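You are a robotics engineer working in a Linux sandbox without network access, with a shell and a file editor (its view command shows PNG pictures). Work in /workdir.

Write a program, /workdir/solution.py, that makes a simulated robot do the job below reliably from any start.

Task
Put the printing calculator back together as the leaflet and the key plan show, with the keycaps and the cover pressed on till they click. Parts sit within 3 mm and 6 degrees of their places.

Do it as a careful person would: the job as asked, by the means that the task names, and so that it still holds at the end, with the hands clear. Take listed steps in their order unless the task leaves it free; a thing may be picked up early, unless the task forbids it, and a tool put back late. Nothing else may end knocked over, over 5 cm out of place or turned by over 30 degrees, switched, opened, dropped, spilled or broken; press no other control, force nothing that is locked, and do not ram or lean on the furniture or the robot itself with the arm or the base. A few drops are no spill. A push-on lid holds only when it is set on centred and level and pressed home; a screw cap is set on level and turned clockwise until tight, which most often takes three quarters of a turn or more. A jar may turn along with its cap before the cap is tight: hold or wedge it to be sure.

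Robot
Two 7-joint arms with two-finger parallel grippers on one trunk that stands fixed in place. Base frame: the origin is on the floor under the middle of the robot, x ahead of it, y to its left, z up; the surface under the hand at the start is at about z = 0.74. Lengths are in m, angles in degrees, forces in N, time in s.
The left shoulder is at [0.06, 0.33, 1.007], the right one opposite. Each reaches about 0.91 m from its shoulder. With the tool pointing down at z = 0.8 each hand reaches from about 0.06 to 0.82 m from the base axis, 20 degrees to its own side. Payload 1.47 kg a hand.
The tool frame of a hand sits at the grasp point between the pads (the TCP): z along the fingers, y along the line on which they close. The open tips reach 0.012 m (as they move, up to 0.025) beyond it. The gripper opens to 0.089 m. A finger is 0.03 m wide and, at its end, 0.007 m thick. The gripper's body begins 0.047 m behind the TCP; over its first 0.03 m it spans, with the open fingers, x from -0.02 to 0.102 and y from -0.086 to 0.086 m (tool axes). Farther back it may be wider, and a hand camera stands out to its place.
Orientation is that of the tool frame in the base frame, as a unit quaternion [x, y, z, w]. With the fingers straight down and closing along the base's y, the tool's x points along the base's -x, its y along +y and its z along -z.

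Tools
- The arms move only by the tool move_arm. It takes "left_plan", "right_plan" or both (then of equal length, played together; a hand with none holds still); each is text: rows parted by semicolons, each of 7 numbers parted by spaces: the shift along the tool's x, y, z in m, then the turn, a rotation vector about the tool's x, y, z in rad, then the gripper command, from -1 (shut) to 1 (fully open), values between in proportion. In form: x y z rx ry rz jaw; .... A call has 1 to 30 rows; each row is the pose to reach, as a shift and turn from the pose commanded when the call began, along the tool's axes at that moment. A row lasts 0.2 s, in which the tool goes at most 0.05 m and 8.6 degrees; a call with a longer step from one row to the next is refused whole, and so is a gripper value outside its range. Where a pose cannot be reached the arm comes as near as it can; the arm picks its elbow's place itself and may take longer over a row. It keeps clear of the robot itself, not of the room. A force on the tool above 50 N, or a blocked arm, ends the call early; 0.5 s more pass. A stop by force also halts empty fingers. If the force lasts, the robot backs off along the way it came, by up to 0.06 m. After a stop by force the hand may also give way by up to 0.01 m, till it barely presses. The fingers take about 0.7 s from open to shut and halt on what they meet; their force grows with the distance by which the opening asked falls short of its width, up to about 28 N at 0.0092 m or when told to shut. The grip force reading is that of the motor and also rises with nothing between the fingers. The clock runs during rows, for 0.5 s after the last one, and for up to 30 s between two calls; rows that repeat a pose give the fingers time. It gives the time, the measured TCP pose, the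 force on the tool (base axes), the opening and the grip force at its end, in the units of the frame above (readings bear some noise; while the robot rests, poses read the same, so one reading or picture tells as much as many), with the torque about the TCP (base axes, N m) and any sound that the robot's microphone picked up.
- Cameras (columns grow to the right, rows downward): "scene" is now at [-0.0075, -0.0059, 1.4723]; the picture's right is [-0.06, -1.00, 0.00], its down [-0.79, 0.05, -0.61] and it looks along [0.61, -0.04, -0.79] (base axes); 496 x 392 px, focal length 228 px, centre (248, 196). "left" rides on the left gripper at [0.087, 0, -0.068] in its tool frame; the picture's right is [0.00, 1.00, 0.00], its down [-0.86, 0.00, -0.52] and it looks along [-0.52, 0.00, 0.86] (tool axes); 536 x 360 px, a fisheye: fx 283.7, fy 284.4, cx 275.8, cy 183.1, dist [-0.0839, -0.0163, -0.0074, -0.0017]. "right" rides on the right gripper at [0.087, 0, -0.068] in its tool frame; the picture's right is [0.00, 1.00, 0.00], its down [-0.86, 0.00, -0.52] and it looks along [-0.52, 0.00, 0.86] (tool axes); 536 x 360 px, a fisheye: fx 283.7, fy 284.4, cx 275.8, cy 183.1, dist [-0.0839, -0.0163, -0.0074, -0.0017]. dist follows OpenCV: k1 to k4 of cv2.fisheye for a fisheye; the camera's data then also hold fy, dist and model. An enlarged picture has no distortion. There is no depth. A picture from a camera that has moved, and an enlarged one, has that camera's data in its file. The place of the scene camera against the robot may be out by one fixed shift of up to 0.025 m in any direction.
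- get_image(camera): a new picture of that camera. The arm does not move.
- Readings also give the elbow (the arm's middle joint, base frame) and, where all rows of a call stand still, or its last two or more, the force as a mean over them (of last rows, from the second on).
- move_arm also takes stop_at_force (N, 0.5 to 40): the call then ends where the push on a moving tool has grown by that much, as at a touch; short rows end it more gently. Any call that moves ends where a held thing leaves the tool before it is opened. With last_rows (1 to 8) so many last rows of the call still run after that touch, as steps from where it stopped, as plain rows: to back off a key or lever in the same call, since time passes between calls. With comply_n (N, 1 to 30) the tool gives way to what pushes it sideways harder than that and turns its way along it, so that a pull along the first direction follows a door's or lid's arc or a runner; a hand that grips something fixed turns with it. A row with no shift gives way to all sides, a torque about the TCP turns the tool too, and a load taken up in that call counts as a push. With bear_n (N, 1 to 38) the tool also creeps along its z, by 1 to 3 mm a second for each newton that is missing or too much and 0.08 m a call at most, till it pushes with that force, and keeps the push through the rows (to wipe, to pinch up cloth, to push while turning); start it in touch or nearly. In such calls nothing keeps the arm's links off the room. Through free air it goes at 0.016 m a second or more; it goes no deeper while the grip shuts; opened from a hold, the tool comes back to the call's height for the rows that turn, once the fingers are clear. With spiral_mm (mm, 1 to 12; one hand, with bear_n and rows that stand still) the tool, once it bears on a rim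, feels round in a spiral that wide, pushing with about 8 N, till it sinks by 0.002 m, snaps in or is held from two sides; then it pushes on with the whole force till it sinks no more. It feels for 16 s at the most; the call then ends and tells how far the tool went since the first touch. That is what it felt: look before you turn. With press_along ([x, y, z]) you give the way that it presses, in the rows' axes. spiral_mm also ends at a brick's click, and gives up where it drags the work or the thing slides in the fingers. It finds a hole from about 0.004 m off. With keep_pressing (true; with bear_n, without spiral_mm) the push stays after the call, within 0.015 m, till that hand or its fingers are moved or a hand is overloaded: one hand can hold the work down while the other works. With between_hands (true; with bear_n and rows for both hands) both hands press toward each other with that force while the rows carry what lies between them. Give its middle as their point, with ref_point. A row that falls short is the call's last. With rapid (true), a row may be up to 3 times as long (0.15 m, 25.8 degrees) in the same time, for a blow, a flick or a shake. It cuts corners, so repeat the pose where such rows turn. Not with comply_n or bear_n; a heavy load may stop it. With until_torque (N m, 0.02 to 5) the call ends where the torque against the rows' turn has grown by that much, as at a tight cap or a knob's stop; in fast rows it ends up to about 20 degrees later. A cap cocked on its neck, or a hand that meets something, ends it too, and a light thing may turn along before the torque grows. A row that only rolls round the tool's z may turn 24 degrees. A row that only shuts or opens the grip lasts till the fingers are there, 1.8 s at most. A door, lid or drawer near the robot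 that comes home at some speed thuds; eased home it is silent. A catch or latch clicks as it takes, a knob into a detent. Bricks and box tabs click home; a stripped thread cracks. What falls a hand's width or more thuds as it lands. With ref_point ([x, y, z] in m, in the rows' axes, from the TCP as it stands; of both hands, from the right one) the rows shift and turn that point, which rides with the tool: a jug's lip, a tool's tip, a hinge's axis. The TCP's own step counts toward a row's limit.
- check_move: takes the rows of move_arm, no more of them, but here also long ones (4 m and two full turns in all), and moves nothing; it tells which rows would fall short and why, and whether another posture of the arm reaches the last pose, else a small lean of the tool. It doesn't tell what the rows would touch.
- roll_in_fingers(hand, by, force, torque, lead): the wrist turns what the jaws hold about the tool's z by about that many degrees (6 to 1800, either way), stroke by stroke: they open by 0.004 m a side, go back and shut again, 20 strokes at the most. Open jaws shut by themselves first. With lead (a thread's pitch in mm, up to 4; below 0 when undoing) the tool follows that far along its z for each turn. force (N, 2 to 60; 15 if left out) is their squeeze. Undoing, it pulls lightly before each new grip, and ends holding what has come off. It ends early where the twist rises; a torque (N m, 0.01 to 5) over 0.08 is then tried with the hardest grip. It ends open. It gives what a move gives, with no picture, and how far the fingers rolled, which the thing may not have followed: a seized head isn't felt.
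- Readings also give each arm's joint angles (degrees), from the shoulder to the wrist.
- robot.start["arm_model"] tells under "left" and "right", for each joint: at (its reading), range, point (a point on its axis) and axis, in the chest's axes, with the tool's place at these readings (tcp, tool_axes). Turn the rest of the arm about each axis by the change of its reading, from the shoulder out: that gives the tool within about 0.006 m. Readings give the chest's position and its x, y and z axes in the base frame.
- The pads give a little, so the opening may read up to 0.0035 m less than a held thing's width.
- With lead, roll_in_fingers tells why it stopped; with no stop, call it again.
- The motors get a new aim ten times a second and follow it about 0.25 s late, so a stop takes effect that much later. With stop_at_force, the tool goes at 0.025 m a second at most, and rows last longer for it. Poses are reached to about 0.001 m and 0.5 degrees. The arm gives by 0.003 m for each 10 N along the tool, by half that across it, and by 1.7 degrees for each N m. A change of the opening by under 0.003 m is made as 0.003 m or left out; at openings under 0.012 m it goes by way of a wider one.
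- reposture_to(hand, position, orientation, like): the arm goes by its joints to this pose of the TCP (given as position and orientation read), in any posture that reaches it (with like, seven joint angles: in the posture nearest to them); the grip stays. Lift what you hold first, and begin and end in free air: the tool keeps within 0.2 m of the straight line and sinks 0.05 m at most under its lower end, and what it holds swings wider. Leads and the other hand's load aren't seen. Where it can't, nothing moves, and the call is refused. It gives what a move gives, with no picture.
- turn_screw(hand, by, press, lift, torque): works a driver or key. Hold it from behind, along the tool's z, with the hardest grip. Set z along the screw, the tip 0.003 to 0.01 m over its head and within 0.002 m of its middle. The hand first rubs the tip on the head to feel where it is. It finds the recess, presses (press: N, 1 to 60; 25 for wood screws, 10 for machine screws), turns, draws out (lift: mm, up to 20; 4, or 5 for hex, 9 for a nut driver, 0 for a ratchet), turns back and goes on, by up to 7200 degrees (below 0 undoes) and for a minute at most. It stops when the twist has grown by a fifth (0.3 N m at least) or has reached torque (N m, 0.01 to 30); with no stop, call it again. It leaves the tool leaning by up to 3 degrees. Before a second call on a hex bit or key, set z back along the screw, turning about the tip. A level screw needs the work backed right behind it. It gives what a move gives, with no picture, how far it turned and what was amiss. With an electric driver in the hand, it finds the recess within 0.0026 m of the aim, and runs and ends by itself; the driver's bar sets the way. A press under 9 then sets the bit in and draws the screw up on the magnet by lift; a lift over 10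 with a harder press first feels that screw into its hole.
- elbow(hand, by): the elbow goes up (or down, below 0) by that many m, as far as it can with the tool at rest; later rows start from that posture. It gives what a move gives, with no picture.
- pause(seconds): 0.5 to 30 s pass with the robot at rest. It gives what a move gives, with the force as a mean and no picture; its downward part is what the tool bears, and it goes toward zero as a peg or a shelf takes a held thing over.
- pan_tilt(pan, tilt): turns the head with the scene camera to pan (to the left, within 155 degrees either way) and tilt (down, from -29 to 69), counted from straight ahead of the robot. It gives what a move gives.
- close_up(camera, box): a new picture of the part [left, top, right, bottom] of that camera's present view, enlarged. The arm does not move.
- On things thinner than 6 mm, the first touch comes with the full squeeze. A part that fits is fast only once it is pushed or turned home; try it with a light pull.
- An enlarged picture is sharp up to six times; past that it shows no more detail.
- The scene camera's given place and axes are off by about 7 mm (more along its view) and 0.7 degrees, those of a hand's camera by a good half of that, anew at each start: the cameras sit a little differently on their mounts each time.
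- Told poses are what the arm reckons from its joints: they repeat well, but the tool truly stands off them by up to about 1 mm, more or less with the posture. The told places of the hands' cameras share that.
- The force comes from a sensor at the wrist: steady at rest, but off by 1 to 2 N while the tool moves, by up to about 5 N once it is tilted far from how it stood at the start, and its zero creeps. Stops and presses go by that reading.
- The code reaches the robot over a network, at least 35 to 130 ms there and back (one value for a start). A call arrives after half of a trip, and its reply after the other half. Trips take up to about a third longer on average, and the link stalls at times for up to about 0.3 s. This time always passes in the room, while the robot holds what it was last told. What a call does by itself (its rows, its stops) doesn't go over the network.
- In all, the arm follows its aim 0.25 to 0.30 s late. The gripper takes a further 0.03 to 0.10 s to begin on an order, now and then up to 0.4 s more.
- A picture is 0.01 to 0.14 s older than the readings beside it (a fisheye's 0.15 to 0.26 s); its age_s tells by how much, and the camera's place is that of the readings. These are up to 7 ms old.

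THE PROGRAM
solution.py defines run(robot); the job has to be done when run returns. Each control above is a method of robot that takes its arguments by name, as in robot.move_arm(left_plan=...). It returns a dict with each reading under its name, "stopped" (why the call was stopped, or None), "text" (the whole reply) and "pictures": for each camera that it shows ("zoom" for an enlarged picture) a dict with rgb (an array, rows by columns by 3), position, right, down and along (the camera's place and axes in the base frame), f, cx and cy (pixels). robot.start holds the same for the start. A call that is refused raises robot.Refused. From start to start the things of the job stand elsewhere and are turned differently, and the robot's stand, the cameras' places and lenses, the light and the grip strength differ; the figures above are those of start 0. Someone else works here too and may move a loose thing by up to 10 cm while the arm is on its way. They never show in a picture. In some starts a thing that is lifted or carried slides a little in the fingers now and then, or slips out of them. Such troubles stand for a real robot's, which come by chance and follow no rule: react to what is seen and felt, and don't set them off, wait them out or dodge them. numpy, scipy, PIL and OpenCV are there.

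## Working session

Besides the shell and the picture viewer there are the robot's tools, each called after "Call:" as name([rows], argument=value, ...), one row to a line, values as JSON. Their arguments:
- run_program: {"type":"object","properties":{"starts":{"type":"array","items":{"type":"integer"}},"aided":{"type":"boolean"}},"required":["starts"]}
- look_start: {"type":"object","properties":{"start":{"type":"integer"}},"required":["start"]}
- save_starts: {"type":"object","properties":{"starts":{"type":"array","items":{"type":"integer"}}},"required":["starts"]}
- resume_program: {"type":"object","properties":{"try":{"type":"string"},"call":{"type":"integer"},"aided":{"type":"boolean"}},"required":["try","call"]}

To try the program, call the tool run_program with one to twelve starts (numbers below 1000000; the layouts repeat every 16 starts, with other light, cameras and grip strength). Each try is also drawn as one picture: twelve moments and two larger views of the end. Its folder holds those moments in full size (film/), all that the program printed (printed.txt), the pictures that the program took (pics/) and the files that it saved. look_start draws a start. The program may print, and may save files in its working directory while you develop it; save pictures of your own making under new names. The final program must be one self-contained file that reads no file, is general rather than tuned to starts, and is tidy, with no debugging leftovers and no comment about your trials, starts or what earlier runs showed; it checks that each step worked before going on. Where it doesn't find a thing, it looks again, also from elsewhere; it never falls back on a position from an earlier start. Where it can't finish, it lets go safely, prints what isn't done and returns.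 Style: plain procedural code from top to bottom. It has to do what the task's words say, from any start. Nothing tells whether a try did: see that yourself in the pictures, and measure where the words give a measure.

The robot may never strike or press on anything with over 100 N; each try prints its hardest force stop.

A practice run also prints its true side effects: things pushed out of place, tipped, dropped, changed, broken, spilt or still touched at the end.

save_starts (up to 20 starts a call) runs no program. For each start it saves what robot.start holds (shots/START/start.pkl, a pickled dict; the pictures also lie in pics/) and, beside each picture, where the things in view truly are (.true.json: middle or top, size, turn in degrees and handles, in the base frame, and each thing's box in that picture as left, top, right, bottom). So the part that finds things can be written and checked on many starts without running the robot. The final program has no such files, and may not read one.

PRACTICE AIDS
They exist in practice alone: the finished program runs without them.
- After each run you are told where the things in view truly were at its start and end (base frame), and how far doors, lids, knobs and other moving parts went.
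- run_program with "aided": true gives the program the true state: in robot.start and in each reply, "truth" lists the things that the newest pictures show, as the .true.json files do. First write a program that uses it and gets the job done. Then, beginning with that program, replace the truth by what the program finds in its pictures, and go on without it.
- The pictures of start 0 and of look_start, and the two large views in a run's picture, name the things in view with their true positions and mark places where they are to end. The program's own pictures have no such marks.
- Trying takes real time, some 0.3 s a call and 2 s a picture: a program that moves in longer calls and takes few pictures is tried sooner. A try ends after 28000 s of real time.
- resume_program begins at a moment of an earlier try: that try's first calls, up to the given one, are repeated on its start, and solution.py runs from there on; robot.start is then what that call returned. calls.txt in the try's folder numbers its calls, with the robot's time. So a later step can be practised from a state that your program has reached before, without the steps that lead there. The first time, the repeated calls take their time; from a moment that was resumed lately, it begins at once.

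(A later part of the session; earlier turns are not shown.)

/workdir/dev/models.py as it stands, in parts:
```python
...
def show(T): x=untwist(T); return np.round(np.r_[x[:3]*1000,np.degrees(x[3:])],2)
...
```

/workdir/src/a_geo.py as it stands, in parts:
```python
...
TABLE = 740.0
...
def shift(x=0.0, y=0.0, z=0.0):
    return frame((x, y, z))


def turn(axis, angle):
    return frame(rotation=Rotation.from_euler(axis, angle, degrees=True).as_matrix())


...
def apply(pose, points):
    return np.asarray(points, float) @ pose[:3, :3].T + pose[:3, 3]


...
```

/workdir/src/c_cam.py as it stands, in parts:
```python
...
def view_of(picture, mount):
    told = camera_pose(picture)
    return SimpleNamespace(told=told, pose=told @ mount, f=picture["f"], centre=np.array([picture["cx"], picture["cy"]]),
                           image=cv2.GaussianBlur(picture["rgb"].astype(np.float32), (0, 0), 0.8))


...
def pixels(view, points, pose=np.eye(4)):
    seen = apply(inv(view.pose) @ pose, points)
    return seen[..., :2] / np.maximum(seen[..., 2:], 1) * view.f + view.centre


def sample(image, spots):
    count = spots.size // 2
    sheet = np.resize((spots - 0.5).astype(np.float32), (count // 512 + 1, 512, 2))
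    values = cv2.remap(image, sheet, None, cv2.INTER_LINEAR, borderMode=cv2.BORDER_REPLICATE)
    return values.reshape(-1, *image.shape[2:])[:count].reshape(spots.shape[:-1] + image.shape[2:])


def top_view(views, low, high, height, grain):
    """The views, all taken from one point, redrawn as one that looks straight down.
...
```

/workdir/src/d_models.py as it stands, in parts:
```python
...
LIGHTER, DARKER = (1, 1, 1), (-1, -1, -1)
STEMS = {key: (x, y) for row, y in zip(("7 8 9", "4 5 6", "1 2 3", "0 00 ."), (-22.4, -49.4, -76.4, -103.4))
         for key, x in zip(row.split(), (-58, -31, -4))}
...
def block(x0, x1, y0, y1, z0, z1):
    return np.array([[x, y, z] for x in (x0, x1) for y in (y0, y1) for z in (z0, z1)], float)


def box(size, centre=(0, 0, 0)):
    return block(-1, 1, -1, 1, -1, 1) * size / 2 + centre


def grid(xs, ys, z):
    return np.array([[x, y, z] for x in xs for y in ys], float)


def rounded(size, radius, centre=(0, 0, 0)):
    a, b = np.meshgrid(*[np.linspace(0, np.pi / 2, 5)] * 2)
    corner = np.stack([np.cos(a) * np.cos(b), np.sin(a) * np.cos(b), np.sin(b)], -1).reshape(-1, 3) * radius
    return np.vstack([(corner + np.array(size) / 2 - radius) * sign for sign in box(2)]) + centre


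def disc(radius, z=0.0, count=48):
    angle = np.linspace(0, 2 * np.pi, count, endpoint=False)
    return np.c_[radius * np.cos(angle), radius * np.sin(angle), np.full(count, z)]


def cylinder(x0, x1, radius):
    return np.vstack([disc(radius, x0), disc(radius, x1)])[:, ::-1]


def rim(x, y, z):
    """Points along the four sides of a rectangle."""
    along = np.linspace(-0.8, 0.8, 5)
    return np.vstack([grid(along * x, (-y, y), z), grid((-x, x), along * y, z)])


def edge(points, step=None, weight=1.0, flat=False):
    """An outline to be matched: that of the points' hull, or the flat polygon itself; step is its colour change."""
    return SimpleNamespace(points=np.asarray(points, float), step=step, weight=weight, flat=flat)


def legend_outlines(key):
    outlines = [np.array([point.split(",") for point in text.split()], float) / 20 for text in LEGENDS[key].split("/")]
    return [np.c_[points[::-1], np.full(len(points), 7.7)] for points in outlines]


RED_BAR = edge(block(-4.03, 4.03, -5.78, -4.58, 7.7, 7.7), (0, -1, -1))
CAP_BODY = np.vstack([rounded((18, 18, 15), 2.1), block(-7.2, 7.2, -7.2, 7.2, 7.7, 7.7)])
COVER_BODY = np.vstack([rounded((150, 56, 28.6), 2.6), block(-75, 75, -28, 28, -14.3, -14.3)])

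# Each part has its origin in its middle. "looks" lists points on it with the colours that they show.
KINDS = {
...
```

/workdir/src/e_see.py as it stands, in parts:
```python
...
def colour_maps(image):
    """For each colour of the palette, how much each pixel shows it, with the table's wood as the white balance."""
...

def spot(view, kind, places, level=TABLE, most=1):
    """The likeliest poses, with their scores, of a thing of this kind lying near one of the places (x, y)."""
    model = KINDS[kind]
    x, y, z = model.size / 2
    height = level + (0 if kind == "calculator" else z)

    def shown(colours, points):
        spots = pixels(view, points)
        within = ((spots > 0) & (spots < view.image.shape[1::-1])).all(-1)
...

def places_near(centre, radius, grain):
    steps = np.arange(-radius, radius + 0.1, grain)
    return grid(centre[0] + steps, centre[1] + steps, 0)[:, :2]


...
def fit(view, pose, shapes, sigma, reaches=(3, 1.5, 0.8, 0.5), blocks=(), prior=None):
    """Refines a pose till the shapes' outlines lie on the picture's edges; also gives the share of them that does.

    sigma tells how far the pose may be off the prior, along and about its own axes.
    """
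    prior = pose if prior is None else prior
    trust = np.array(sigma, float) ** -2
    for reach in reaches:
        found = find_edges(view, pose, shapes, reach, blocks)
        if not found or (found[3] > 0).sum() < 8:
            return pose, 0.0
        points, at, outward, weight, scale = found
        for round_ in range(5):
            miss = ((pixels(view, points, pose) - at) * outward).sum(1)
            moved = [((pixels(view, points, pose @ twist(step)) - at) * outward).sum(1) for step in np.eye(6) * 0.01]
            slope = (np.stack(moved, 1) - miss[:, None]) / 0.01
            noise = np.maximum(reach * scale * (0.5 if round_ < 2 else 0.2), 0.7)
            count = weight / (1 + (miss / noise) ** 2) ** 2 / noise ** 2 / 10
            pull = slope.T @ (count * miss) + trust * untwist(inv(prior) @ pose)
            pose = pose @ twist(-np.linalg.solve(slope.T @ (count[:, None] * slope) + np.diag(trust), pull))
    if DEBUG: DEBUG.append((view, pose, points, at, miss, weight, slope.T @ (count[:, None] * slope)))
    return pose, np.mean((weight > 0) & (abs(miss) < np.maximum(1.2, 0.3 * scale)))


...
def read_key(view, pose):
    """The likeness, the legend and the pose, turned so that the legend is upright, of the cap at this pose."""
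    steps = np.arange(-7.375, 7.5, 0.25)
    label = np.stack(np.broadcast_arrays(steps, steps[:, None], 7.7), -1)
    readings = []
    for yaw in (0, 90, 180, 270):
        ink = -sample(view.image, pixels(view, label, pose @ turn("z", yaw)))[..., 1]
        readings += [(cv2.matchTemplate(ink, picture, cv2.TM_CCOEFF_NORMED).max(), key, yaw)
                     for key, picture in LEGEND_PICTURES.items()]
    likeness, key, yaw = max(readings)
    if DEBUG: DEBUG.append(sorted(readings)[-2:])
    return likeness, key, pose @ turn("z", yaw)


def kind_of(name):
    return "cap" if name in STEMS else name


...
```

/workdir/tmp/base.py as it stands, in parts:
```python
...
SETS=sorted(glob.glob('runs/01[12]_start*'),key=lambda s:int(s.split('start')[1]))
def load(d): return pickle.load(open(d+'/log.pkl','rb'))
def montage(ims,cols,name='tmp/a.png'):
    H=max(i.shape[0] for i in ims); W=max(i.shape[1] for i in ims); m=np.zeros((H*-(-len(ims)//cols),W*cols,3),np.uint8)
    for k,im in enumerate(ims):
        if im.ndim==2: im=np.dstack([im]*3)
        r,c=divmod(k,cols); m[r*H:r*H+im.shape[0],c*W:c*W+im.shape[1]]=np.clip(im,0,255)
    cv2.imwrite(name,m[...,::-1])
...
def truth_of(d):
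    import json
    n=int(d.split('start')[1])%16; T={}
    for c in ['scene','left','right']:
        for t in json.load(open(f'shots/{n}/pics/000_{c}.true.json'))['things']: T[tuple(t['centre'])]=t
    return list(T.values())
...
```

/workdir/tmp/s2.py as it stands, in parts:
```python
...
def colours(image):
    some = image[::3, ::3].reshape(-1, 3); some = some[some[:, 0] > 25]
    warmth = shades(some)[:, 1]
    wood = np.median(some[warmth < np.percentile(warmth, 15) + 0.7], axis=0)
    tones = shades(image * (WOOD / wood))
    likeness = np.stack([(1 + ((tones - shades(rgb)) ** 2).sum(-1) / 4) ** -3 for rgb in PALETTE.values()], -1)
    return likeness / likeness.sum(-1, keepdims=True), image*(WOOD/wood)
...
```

View /workdir/tmp/a.png

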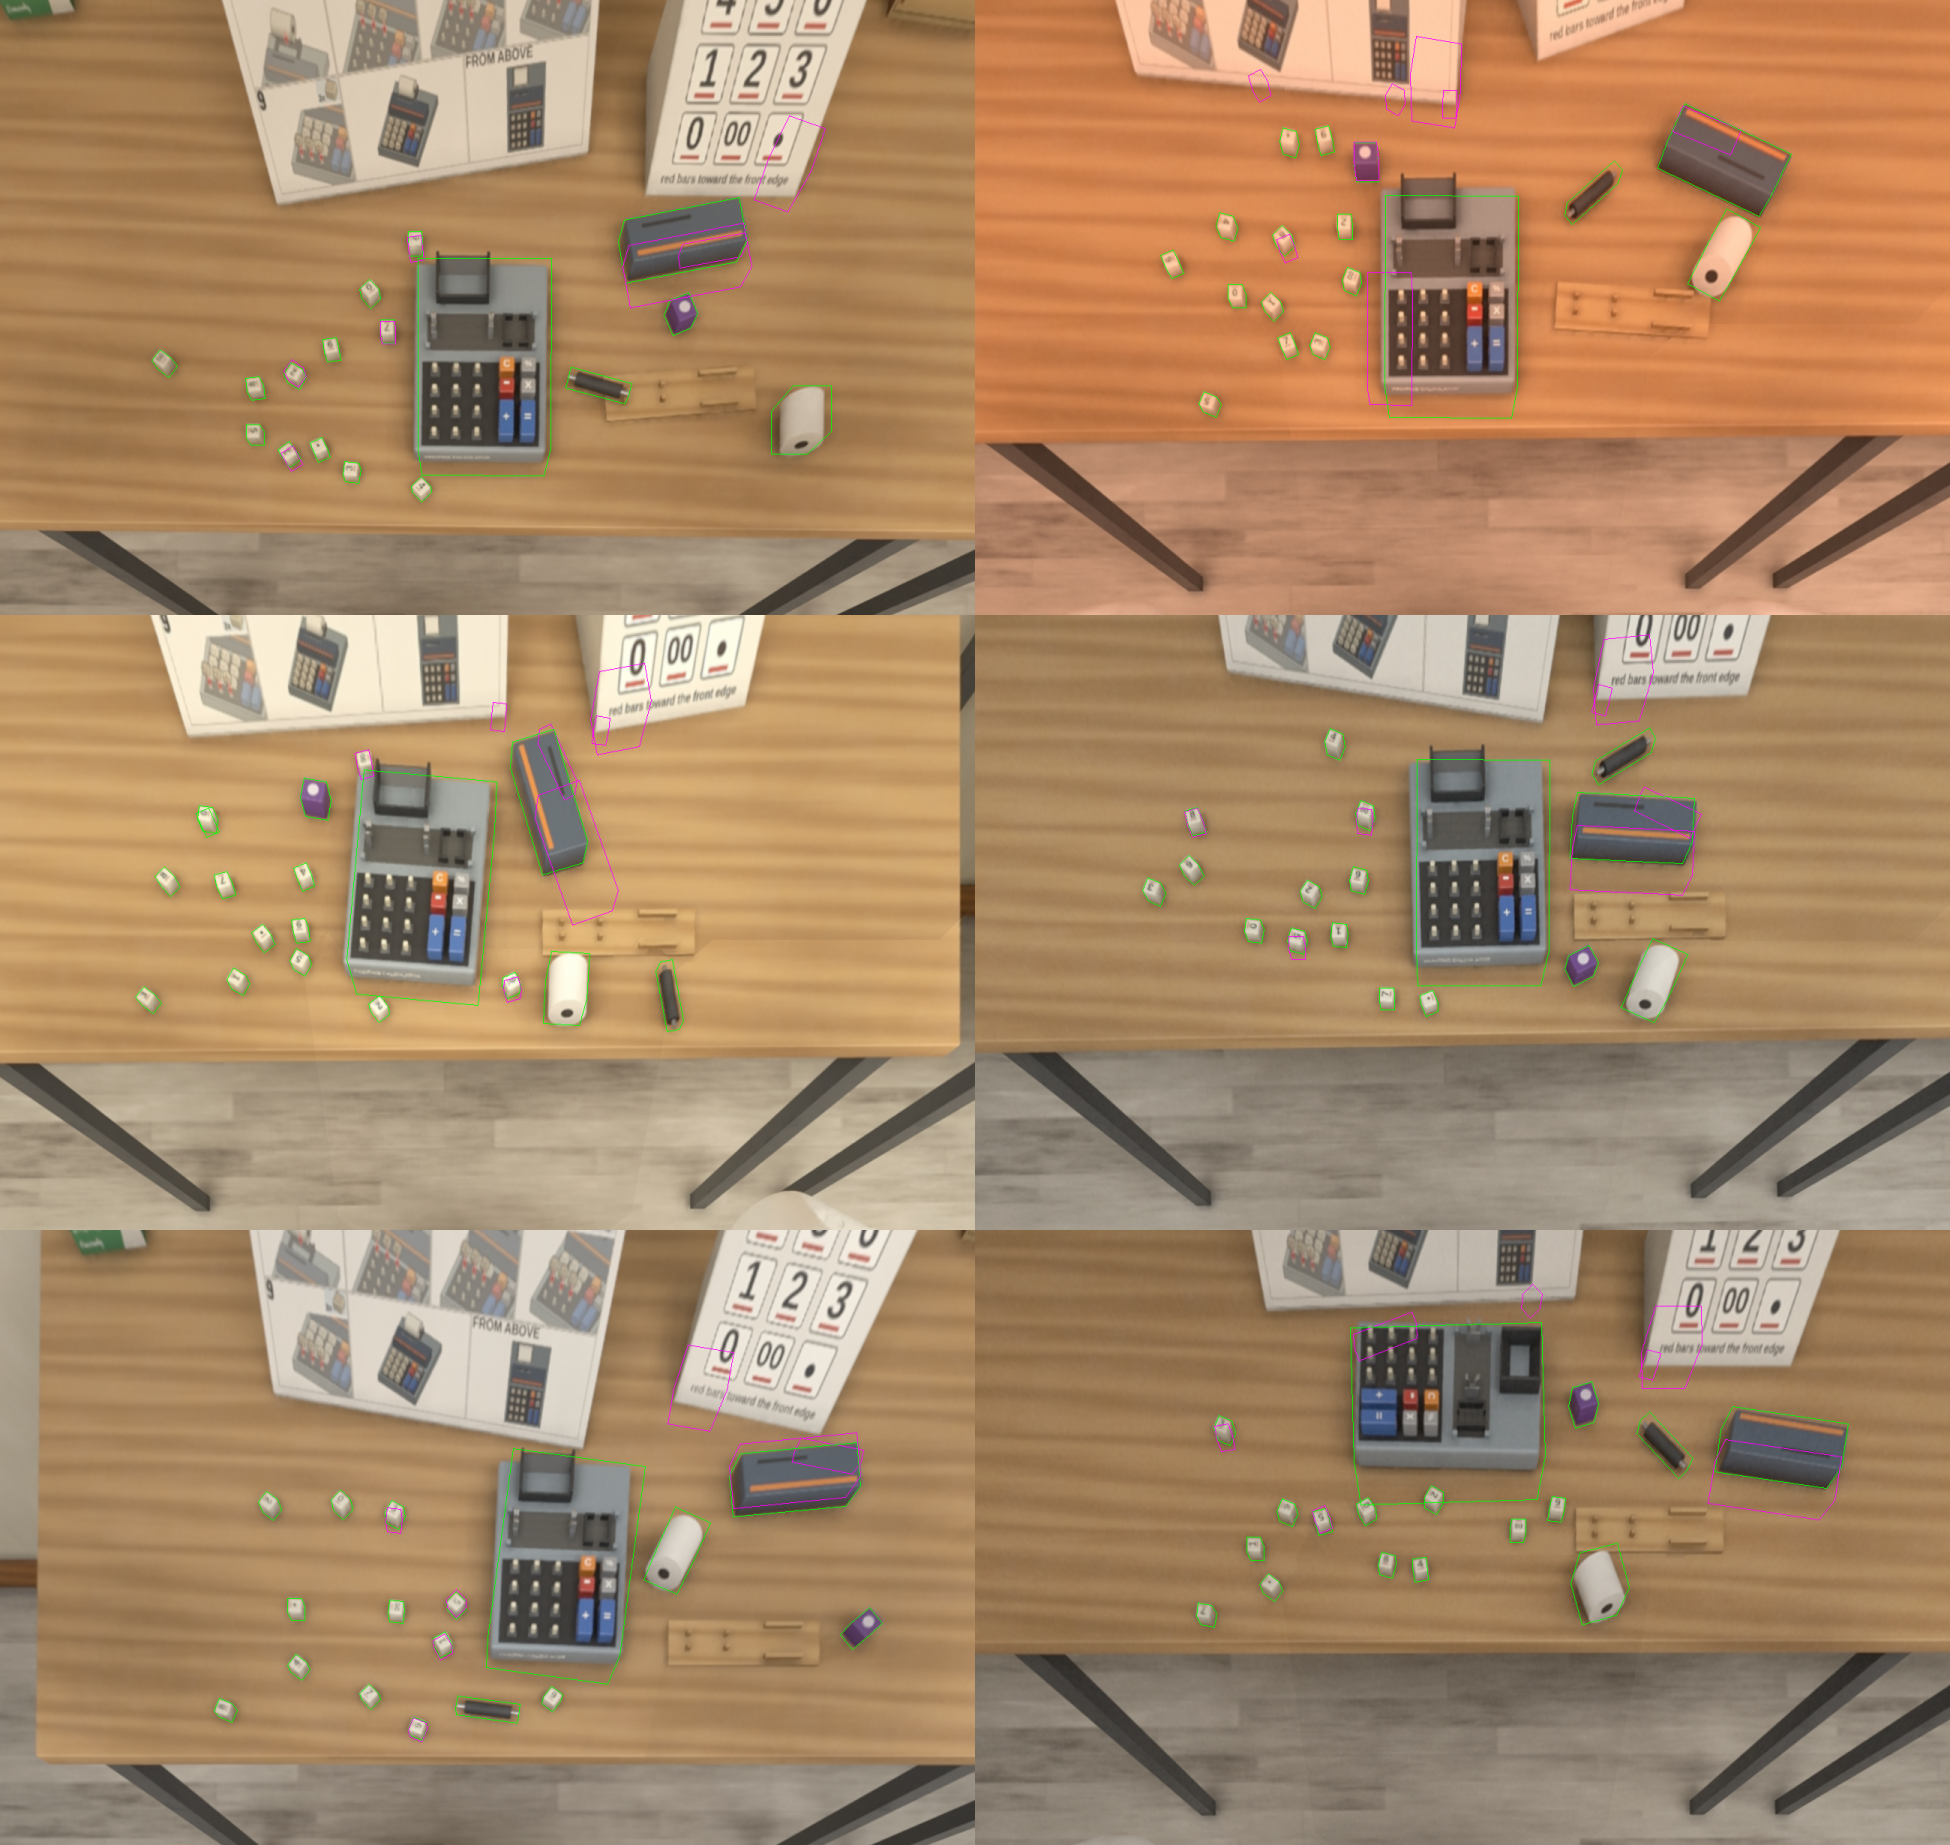

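View /workdir/tmp/b.png

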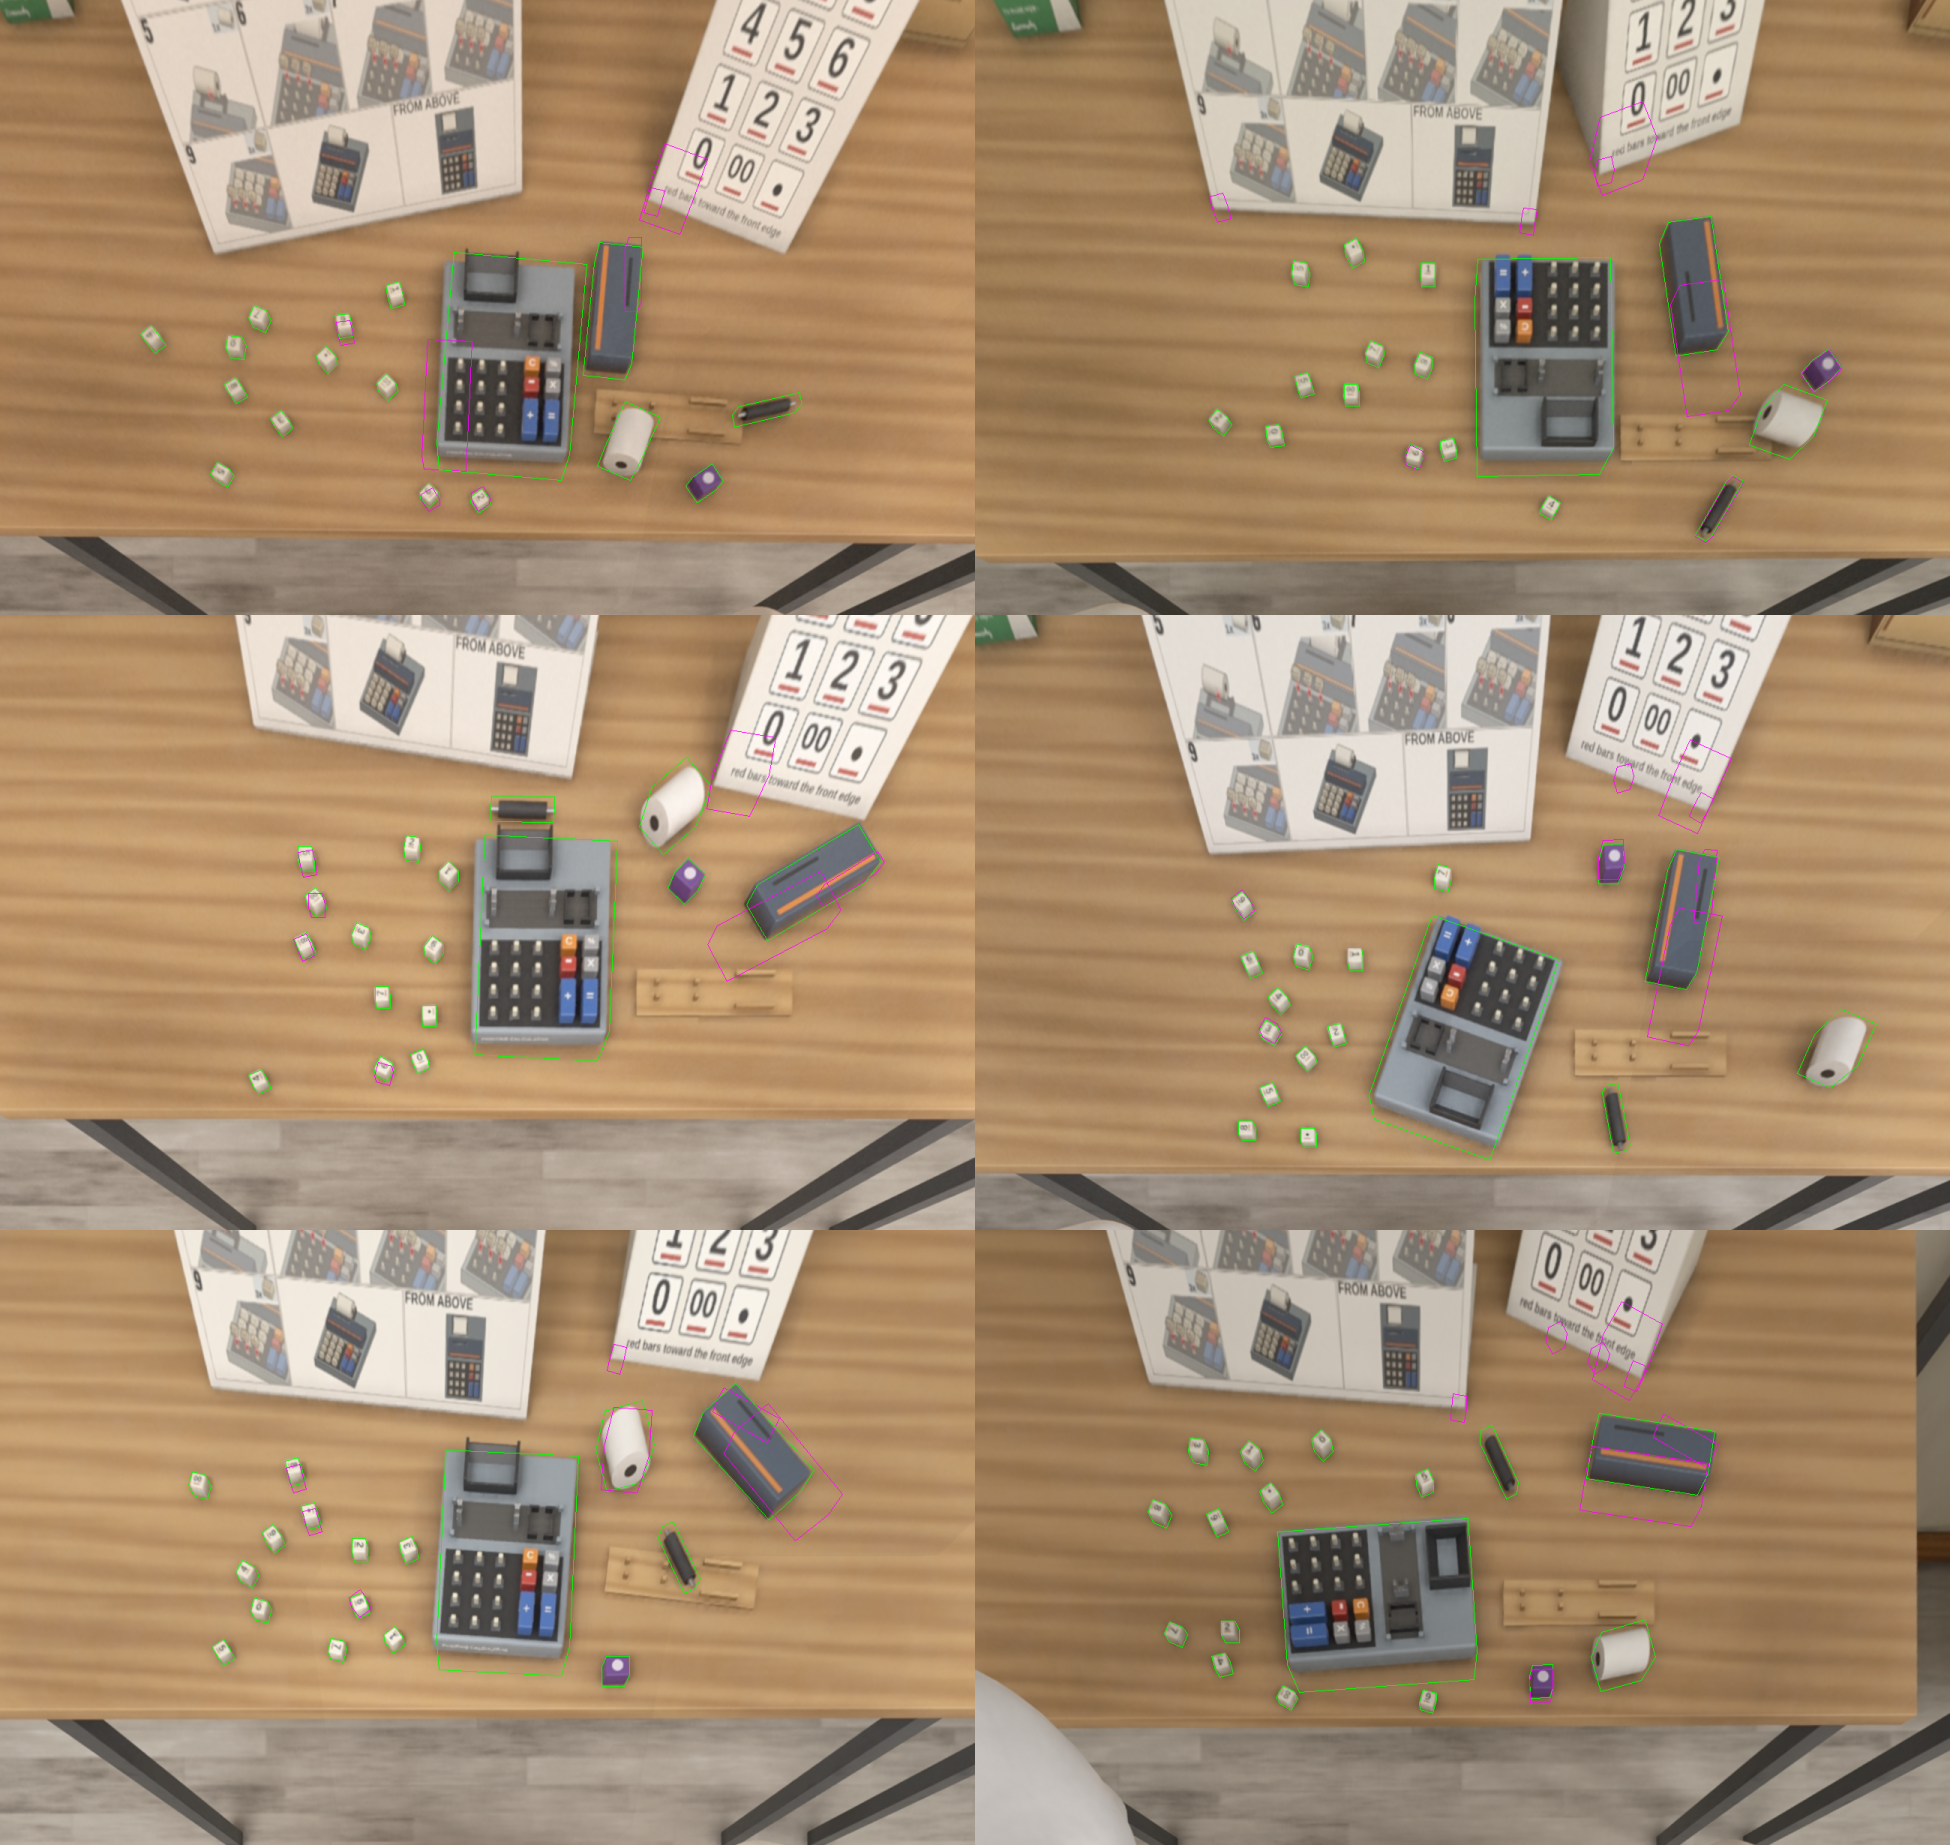

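```bash
cd /workdir
cat > tmp/u2.py <<'E'
exec(open('/workdir/tmp/base.py').read())
ims=[]
for d in SETS:
    n=int(d.split('start')[1])
    if n not in (0,14,8,4): continue
    for t,x in load(d):
        if t=='hand' and (x[0]['name']=='platen roller' and n in (0,14) or x[0]['name']=='tally roll' and n in (8,)):
            print(n,x[0],x[2]['rgb'].shape); ims.append(255*(x[2]['rgb']/255)**0.7)
    if n==4:
        tiles=[view_of(x,np.eye(4)) for t,x in load(d) if t=='tile']
        top=top_view(tiles,(540,-380),(700,-100),TABLE+5,0.35); ims.append(np.rot90(255*(top.image/255)**0.7))
montage(ims,2)
print([t for t in truth_of(SETS[3]) if 'key' not in t['name']])
E
timeout 100 python tmp/u2.py
```

```text
0 {'name': 'platen roller', 'centre': [0.523, -0.156, 0.751], 'size': [0.082, 0.016, 0.016], 'yaw': 69.0, 'tilt': 13, 'foot_top_z': [0.738, 0.765]} (536, 536, 3)
8 {'name': 'tally roll', 'centre': [0.445, -0.234, 0.766], 'size': [0.057, 0.048, 0.048], 'yaw': 163.0, 'tilt': 4, 'foot_top_z': [0.74, 0.792]} (536, 536, 3)
14 {'name': 'platen roller', 'centre': [0.58, -0.289, 0.752], 'size': [0.082, 0.016, 0.016], 'yaw': -154.0, 'tilt': 0, 'foot_top_z': [0.744, 0.76]} (536, 536, 3)
[{'name': 'printing calculator', 'centre': [0.697, -0.073, 0.765], 'size': [0.17, 0.244, 0.051], 'yaw': -89.0, 'tilt': 0, 'foot_top_z': [0.74, 0.791], 'box': [259, 205, 355, 301]}, {'name': 'platen roller', 'centre': [0.843, -0.266, 0.748], 'size': [0.082, 0.016, 0.016], 'yaw': -59.0, 'tilt': 0, 'foot_top_z': [0.74, 0.756], 'box': [206, 287, 235, 301]}, {'name': 'ink cartridge', 'centre': [0.569, -0.207, 0.751], 'size': [0.026, 0.03, 0.022], 'yaw': -154.0, 'tilt': 0, 'foot_top_z': [0.74, 0.762], 'box': [222, 194, 244, 216]}, {'name': 'tally roll', 'centre': [0.535, -0.294, 0.764], 'size': [0.057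, 0.048, 0.048], 'yaw': -19.0, 'tilt': 0, 'foot_top_z': [0.74, 0.788], 'box': [166, 170, 198, 214]}]
```

View /workdir/tmp/a.png

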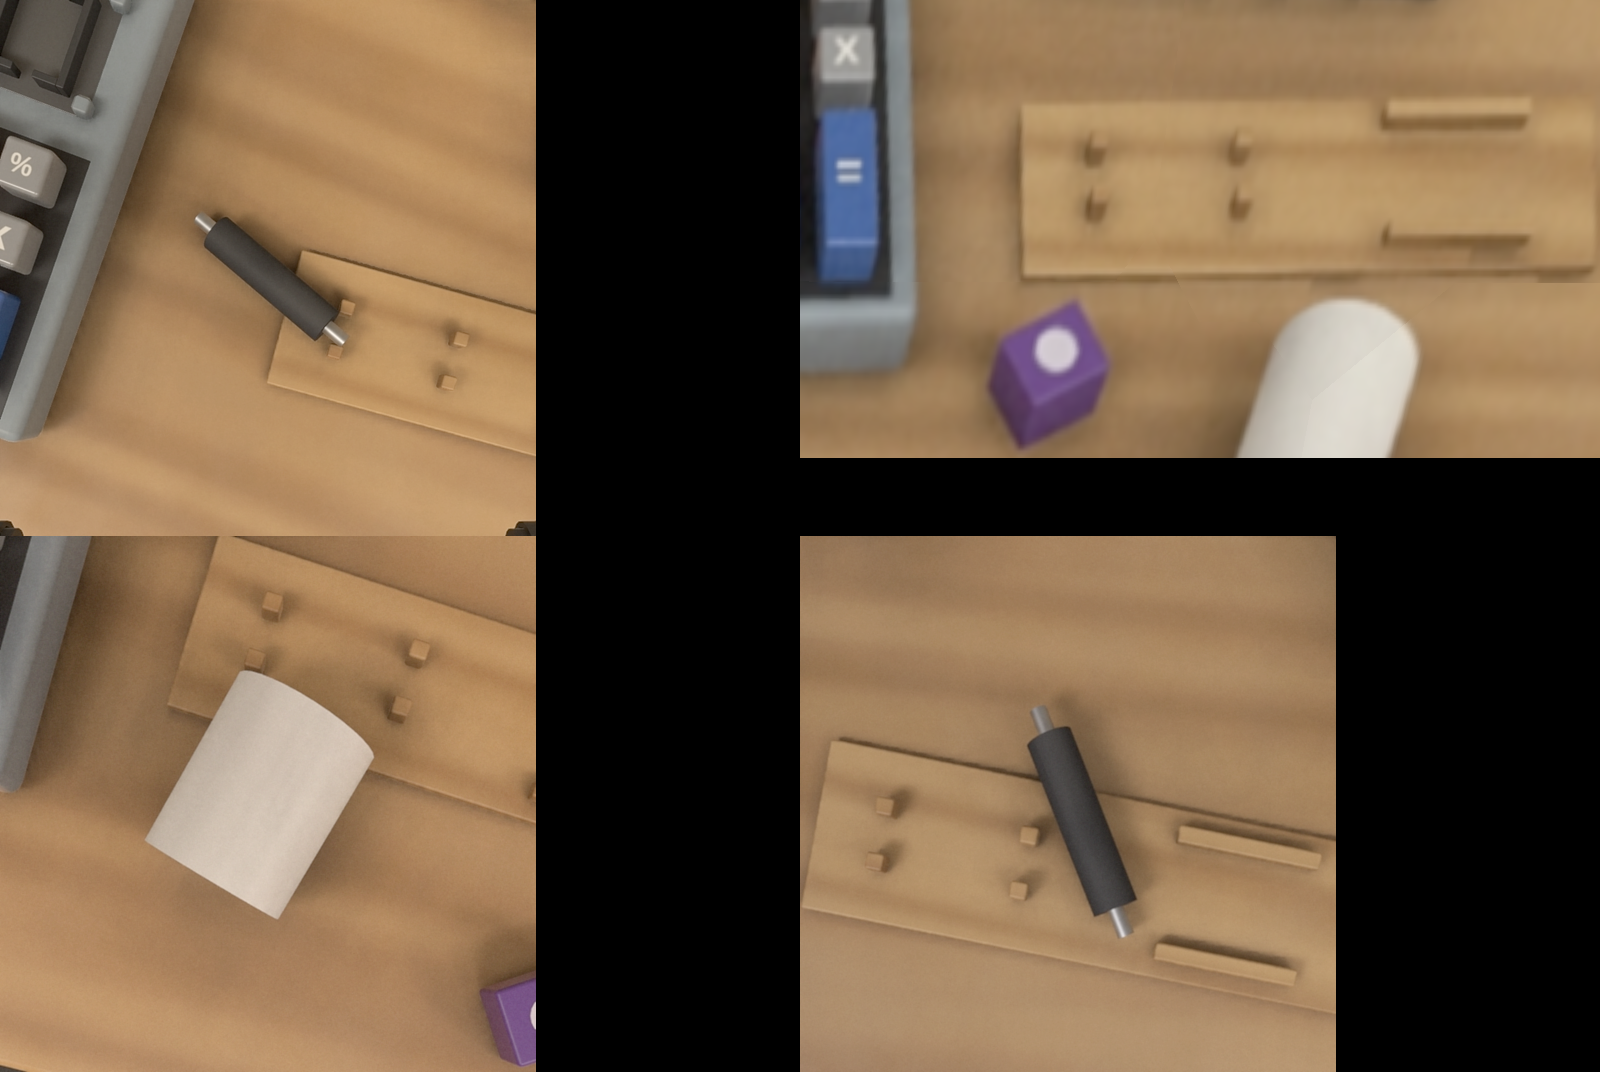

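```bash
cd /workdir; mkdir -p old; cp -r src old/src1
python - <<'E'
import re
m=open('src/d_models.py').read()
head=m[:m.index('# Each part has its origin in its middle.')]
tail='''# A part has its origin in its middle, the calculator and the wooden rest have it on the table.
# looks: points on the thing, with the colours that they show.
# holds: for each way to grip it, the heading of the pads, its width between them, their depth and their shift.
# rim, free: how far above its seat it first meets the calculator, and where it may be let go.
KINDS = {
    "platen": SimpleNamespace(
        size=np.array([82.4, 16, 16]), period=180, grain=2.0, rim=15, free=0, round=True, clicks=False,
        looks=[("black slate", grid(np.linspace(-30, 30, 9), (-4, 0, 4), 0)),
               ("white grey slate", grid((-39, -36, 36, 39), [0], 0))],
        edges=[edge(cylinder(-32.3, 32.3, 8), DARKER), edge(cylinder(32.3, 41.2, 3), None, 0.6),
               edge(cylinder(-41.2, -32.3, 3), None, 0.6)],
        holds=[(0, 16, depth, along) for depth in (13, 10.5) for along in (0, -12, 12)]),
    "cartridge": SimpleNamespace(
        size=np.array([26, 30, 22.2]), period=180, grain=1.5, rim=8, free=0, round=False, clicks=False,
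        looks=[("purple", rim(10.5, 12.5, 11)), ("white grey", disc(3, 11, 6))],
        edges=[edge(rounded((26, 30, 22.2), 1.1)), edge(disc(7, 11.2), LIGHTER)],
        holds=[(0, 30, 11, 0), (90, 26, 11, 0)]),
    "cover": SimpleNamespace(
        size=np.array([150, 56, 28.6]), period=360, grain=3.0, rim=6, free=0, round=False, clicks=True,
        looks=[("slate black", grid(np.linspace(-70, 70, 7), (-10, 3, 23), 14)),
               ("red wood", grid(np.linspace(-60, 60, 7), [-19], 14))],
        edges=[edge(COVER_BODY), edge(block(-68, 68, -22, -16, 14.4, 14.4), (1, 0.2, -0.3)),
               edge(block(-56, 8, 12, 17, 14.4, 14.4), DARKER)],
        holds=[(0, 56, depth, along) for depth in (11, 7) for along in (0, -20, 20)]),
    "roll": SimpleNamespace(
        size=np.array([57, 48, 48]), period=180, grain=2.5, rim=18, free=0, round=True, clicks=False,
        looks=[("white grey", np.vstack([rim(25, 20, 0), grid((-25, 0, 25), [0], 21), grid((-25, 25), [0], -15)]))],
        edges=[edge(cylinder(-28.5, 28.5, 24), (-0.3, 0.2, 1))],
        holds=[(90, 57, 27, 0), (0, 48, 30, 0)]),
    "cap": SimpleNamespace(
        size=np.array([18, 18, 15]), period=90, grain=1.5, rim=11, free=7.5, round=False, clicks=True,
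        looks=[("white grey", rim(7, 7, 7))],
        edges=[edge(CAP_BODY, (0.2, 0.5, 1))],
        holds=[(0, 18, 6.5, 0), (90, 18, 6.5, 0)]),
    "calculator": SimpleNamespace(
        size=np.array([170, 244, 0]), period=360, grain=5.0,
        looks=[("black slate", grid((-72, -44, -17, 15), (-36, -63, -90), 30)),
               ("grey", grid((25, 50, 75), (70, 90, 110), 30)), ("blue", grid((33, 60), (-74, -105), 46)),
               ("red", grid([33], (-22, -51), 46)), ("black slate", grid((-45, -20, 0, 45), (20, 40), 35))]),
    "rest": SimpleNamespace(
        size=np.array([200, 60, 0]), period=360, grain=3.0,
        looks=[("shade", grid((-75, -25), (-10, 10), 5)), ("shade", grid((32, 50, 68), (-21.5, 21.5), 4))]),
}

# Where each part belongs on the calculator, in the order of the leaflet.
SEATS = {"platen": shift(-24, 30, 43.6), "cartridge": shift(44.1, 30, 41.1), "cover": shift(0, 30, 44.3),
         "roll": shift(-24, 92, 54), **{key: shift(x, y, 39.5) for key, (x, y) in STEMS.items()}}

FUNCTION_KEYS = [((33, -22.4), 18, (1, 0.4, 0)), ((60, -22.4), 18, LIGHTER), ((33, -49.4), 18, (1, 0, 0)),
                 ((60, -49.4), 18, LIGHTER), ((33, -89.9), 45, (0, 0.4, 1)), ((60, -89.9), 45, (0, 0.4, 1))]
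CALCULATOR_EDGES = [edge(block(-75.05, 76.08, -117.3, -8.16, 30.2, 30.2), DARKER),
                    edge(block(29.3, 36.1, -48, -44.8, 46.1, 46.1), LIGHTER)]
CALCULATOR_EDGES += [edge(rounded((18, length, 15), 2.1, (*at, 38.5)), step, 0.4) for at, length, step in FUNCTION_KEYS]
BAY = edge(block(-69.1, 69.1, 6.07, 53.92, 30.3, 30.3), DARKER)
STEM = np.vstack([grid((-a, a), (-b, b), z) for a, b, z in
                  ((2, 2, 43), (3, 2, 42), (2, 3, 42), (3, 2, 34), (2, 3, 34), (2, 2, 33))])
CASE, INNER_FORK = block(-85, 85, -122, 120, 0, 30), block(9, 15, 21, 39, 30, 50.6)
CALCULATOR_BLOCKS = [CASE, INNER_FORK, block(-63, -57, 21, 39, 30, 50.6), block(-58, 10, 70, 114, 30, 48),
                     block(27.5, 60.7, 11.4, 48.6, 30, 38)]
CALCULATOR_BLOCKS += [box((18, length, 16), (*at, 38)) for at, length, _ in FUNCTION_KEYS]
CALCULATOR_BLOCKS += [box((6, 6, 13), (*at, 36.5)) for at in STEMS.values()]
REST_BLOCKS = [block(-100, 100, -30, 30, 0, 4)] + [box((5, 5, 10), at) for at in grid((-75, -25), (-10, 10), 5)]
REST_BLOCKS += [box((50, 5, 10), at) for at in grid([50], (-21.5, 21.5), 5)]


def kind_of(name):
    return KINDS["cap" if name in STEMS else name]


def edges_of(name):
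    legend = [RED_BAR] + [edge(points, DARKER, flat=True) for points in legend_outlines(name)] if name in STEMS else []
    return kind_of(name).edges + legend
'''
open('src/d_models.py','w').write(head+tail)
s=open('src/e_see.py').read()
a=s.index('def spot('); b=s.index('def places_near')
s=s[:a]+'''def shows(view, picture, points):
    """The values of a map of the view at these points; 0 outside it."""
    spots = pixels(view, points)
    return sample(picture, spots) * ((spots > 0) & (spots < picture.shape[::-1])).all(-1)


def spot(view, name, places, level=TABLE, most=1):
    """The likeliest poses, with their scores, of a thing of this kind lying near one of the places (x, y)."""
    kind = kind_of(name)
    x, y, z = kind.size / 2
    centres = np.c_[places, np.full(len(places), level + z)]
    if name != "rest":
        centres = centres[shows(view, view.colours["wood"], centres) < 0.8]
    if not len(centres):
        return []
    looks = [(sum(view.colours[colour] for colour in colours.split()), points) for colours, points in kind.looks]
    yaws = np.arange(0, kind.period, min(7.5, 200 * kind.grain / norm(kind.size[:2])))
    scores = np.ones((len(yaws), len(centres)))
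    for score, yaw in zip(scores, yaws):
        for picture, points in looks:
            score *= 0.05 + shows(view, picture, centres[:, None] + apply(turn("z", yaw), points)).mean(1)
        if z:
            rims = [apply(turn("z", yaw), rim(x + 2 * kind.grain, y + 2 * kind.grain, level)) for level in (-z, z)]
            score *= 0.05 + np.maximum(*[shows(view, view.colours["wood"], centres[:, None] + r).mean(1) for r in rims])
    found = []
    while len(found) < most and scores.max() > 0.1:
        i, j = np.unravel_index(scores.argmax(), scores.shape)
        found.append((scores[i, j], shift(*centres[j]) @ turn("z", yaws[i])))
        scores[:, norm(centres - centres[j], axis=1) < max(1.9 * y, x)] = 0
    return found


'''+s[b:]
s=s[:s.index('def kind_of')]
s=s.replace("slope.T @ (count[:, None] * slope)))\n    return pose","slope.T @ (count[:, None] * slope)))  # DBG\n    return pose").replace("DEBUG.append(sorted(readings)[-2:])","DEBUG.append(sorted(readings)[-2:])  # DBG")
open('src/e_see.py','w').write(s)
E
cat > tmp/u3.py <<'E'
exec(open('/workdir/tmp/base.py').read())
LOW,HIGH=(220,-680),(1040,620)
def round_brush(r): return cv2.getStructuringElement(cv2.MORPH_ELLIPSE,(2*r+1,2*r+1))
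def covered(view,pose,points):
    mask=np.zeros(view.image.shape[:2],np.uint8)
    return cv2.fillConvexPoly(mask,cv2.convexHull(pixels(view,points,pose).astype(np.int32)),1)>0
def grown(mask,by): return cv2.distanceTransform((~mask).astype(np.uint8),cv2.DIST_L2,5)<=by
def places_in(view,mask,name):
    k=kind_of(name); pl=grid(np.arange(LOW[0],HIGH[0],k.grain),np.arange(LOW[1],HIGH[1],k.grain),TABLE+k.size[2]/2)
    return pl[shows(view,mask.astype(np.float32),pl)>0.5,:2]
ims=[]
for d in SETS:
    L=load(d); tiles=[view_of(x,np.eye(4)) for t,x in L if t=='tile']
    t0=time.time()
    top=top_view(tiles,LOW,HIGH,TABLE,1.0); top.colours=colour_maps(top.image)
    wood=(top.colours['wood']>0.5)&top.seen
    pts=top.ground[~grown(~wood,12)][::7]; table=covered(top,np.eye(4),np.vstack([pts,pts*(0,1,1)+(HIGH[0],0,0)])); table=grown(table,12)
    green=top.image[...,1]; top.colours['shade']=cv2.GaussianBlur(np.clip((cv2.medianBlur(green.astype(np.uint8),15)/(green+1)-1.03)/0.1,0,1)*~grown(~wood,6),(0,0),1.5).astype(np.float32)
    solid=table&~wood
    blue=grown(cv2.blur(top.colours['blue'],(9,9))>0.6,120)
    out=[d,round(time.time()-t0,1)]; found={}
    found['calculator']=spot(top,'calculator',places_in(top,solid&blue,'calculator'))
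    calc=covered(top,found['calculator'][0][1],np.vstack(CALCULATOR_BLOCKS))
    solid&=~grown(calc,3); core=grown(~grown(~solid,45),45); boards=grown(core,22)&solid
    out.append(round(time.time()-t0,1))
    dens=cv2.GaussianBlur(top.colours['shade']*~grown(~table,30),(0,0),40)
    found['rest']=spot(top,'rest',places_in(top,dens>0.6*dens.max(),'rest')); out.append(round(time.time()-t0,1))
    isl=solid&~grown(core,8)&~grown(~table,8)
    for name in ('cover','roll','cartridge','platen','cap'):
        found[name]=spot(top,name,places_in(top,isl,name),most=16 if name=='cap' else 1); out.append(round(time.time()-t0,1))
        if name!='cap': isl&=~covered(top,found[name][0][1],box(kind_of(name).size+4))
    im=np.clip(255*(top.image/255)**0.7,0,255).astype(np.uint8).copy(); im[boards]//=2; im[~table]//=3; im[...,2]=np.maximum(im[...,2],top.colours['shade']*255)
    for name,f in found.items():
        out.append((name,[round(float(s),2) for s,_ in f][-6:],len(f)))
        for s,T in f:
            for b in (REST_BLOCKS if name=='rest' else [CASE] if name=='calculator' else [box(kind_of(name).size)]):
                cv2.polylines(im,[cv2.convexHull(pixels(top,b,T).astype(np.int32))],True,(0,255,0),1)
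    print(*out,flush=True)
    ims.append(np.rot90(im))
montage([cv2.resize(np.ascontiguousarray(i),None,fx=.5,fy=.5,interpolation=cv2.INTER_AREA) for i in ims],3,'tmp/a.png')
E
timeout 500 python tmp/u3.py
```

```text
runs/012_start0 1.0 1.4 1.7 5.7 7.1 10.7 13.9 15.6 ('calculator', [0.82], 1) ('rest', [0.17], 1) ('cover', [0.63], 1) ('roll', [0.71], 1) ('cartridge', [0.62], 1) ('platen', [0.84], 1) ('cap', [0.84, 0.81, 0.81, 0.8, 0.74, 0.73], 16)
runs/011_start2 0.9 1.4 1.6 4.7 5.7 8.2 10.4 11.7 ('calculator', [0.7], 1) ('rest', [0.27], 1) ('cover', [0.72], 1) ('roll', [0.79], 1) ('cartridge', [0.66], 1) ('platen', [0.8], 1) ('cap', [0.78, 0.77, 0.77, 0.77, 0.76, 0.76], 16)
runs/012_start3 1.0 1.4 1.8 4.1 4.9 6.7 8.3 9.3 ('calculator', [0.69], 1) ('rest', [0.72], 1) ('cover', [0.7], 1) ('roll', [0.81], 1) ('cartridge', [0.58], 1) ('platen', [0.72], 1) ('cap', [0.8, 0.79, 0.77, 0.77, 0.76, 0.76], 16)
runs/012_start4 1.0 1.6 1.9 4.7 5.5 8.0 10.0 11.0 ('calculator', [0.65], 1) ('rest', [0.92], 1) ('cover', [0.91], 1) ('roll', [0.8], 1) ('cartridge', [0.63], 1) ('platen', [0.73], 1) ('cap', [0.79, 0.79, 0.79, 0.78, 0.78, 0.78], 16)
runs/012_start5 1.0 1.4 1.7 5.5 6.6 9.8 12.8 14.4 ('calculator', [0.54], 1) ('rest', [0.64], 1) ('cover', [0.76], 1) ('roll', [0.82], 1) ('cartridge', [0.7], 1) ('platen', [0.88], 1) ('cap', [0.77, 0.77, 0.76, 0.75, 0.75, 0.75], 16)
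runs/011_start6 0.9 1.3 1.7 5.6 6.9 10.1 13.0 14.5 ('calculator', [0.68], 1) ('rest', [0.67], 1) ('cover', [0.71], 1) ('roll', [0.73], 1) ('cartridge', [0.62], 1) ('platen', [0.78], 1) ('cap', [0.78, 0.78, 0.77, 0.77, 0.77, 0.77], 16)
runs/012_start8 0.9 1.4 1.7 5.3 6.5 9.4 12.1 13.6 ('calculator', [0.52], 1) ('rest', [0.3], 1) ('cover', [0.71], 1) ('roll', [0.81], 1) ('cartridge', [0.66], 1) ('platen', [0.73], 1) ('cap', [0.79, 0.77, 0.76, 0.76, 0.74, 0.73], 16)
runs/012_start10 1.1 1.6 1.9 4.9 5.8 8.0 10.0 11.1 ('calculator', [0.58], 1) ('rest', [0.58], 1) ('cover', [0.76], 1) ('roll', [0.72], 1) ('cartridge', [0.59], 1) ('platen', [0.84], 1) ('cap', [0.81, 0.78, 0.77, 0.73, 0.7, 0.69], 16)
runs/012_start12 0.9 1.3 1.5 4.4 5.4 8.2 10.8 12.1 ('calculator', [0.66], 1) ('rest', [0.57], 1) ('cover', [0.69], 1) ('roll', [0.72], 1) ('cartridge', [0.61], 1) ('platen', [0.83], 1) ('cap', [0.76, 0.76, 0.76, 0.76, 0.75, 0.73], 16)
runs/012_start13 0.9 1.3 1.7 4.9 6.0 8.6 11.0 12.3 ('calculator', [0.72], 1) ('rest', [0.6], 1) ('cover', [0.71], 1) ('roll', [0.71], 1) ('cartridge', [0.62], 1) ('platen', [0.84], 1) ('cap', [0.83, 0.81, 0.8, 0.77, 0.75, 0.75], 16)
runs/012_start14 0.9 1.4 1.7 5.3 6.4 9.2 11.7 13.0 ('calculator', [0.65], 1) ('rest', [0.69], 1) ('cover', [0.84], 1) ('roll', [0.72], 1) ('cartridge', [0.65], 1) ('platen', [0.66], 1) ('cap', [0.8, 0.78, 0.77, 0.77, 0.77, 0.77], 16)
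runs/012_start15 0.9 1.4 1.7 4.7 5.7 8.0 10.1 11.3 ('calculator', [0.75], 1) ('rest', [0.63], 1) ('cover', [0.88], 1) ('roll', [0.74], 1) ('cartridge', [0.73], 1) ('platen', [0.74], 1) ('cap', [0.77, 0.77, 0.76, 0.76, 0.76, 0.76], 16)
```

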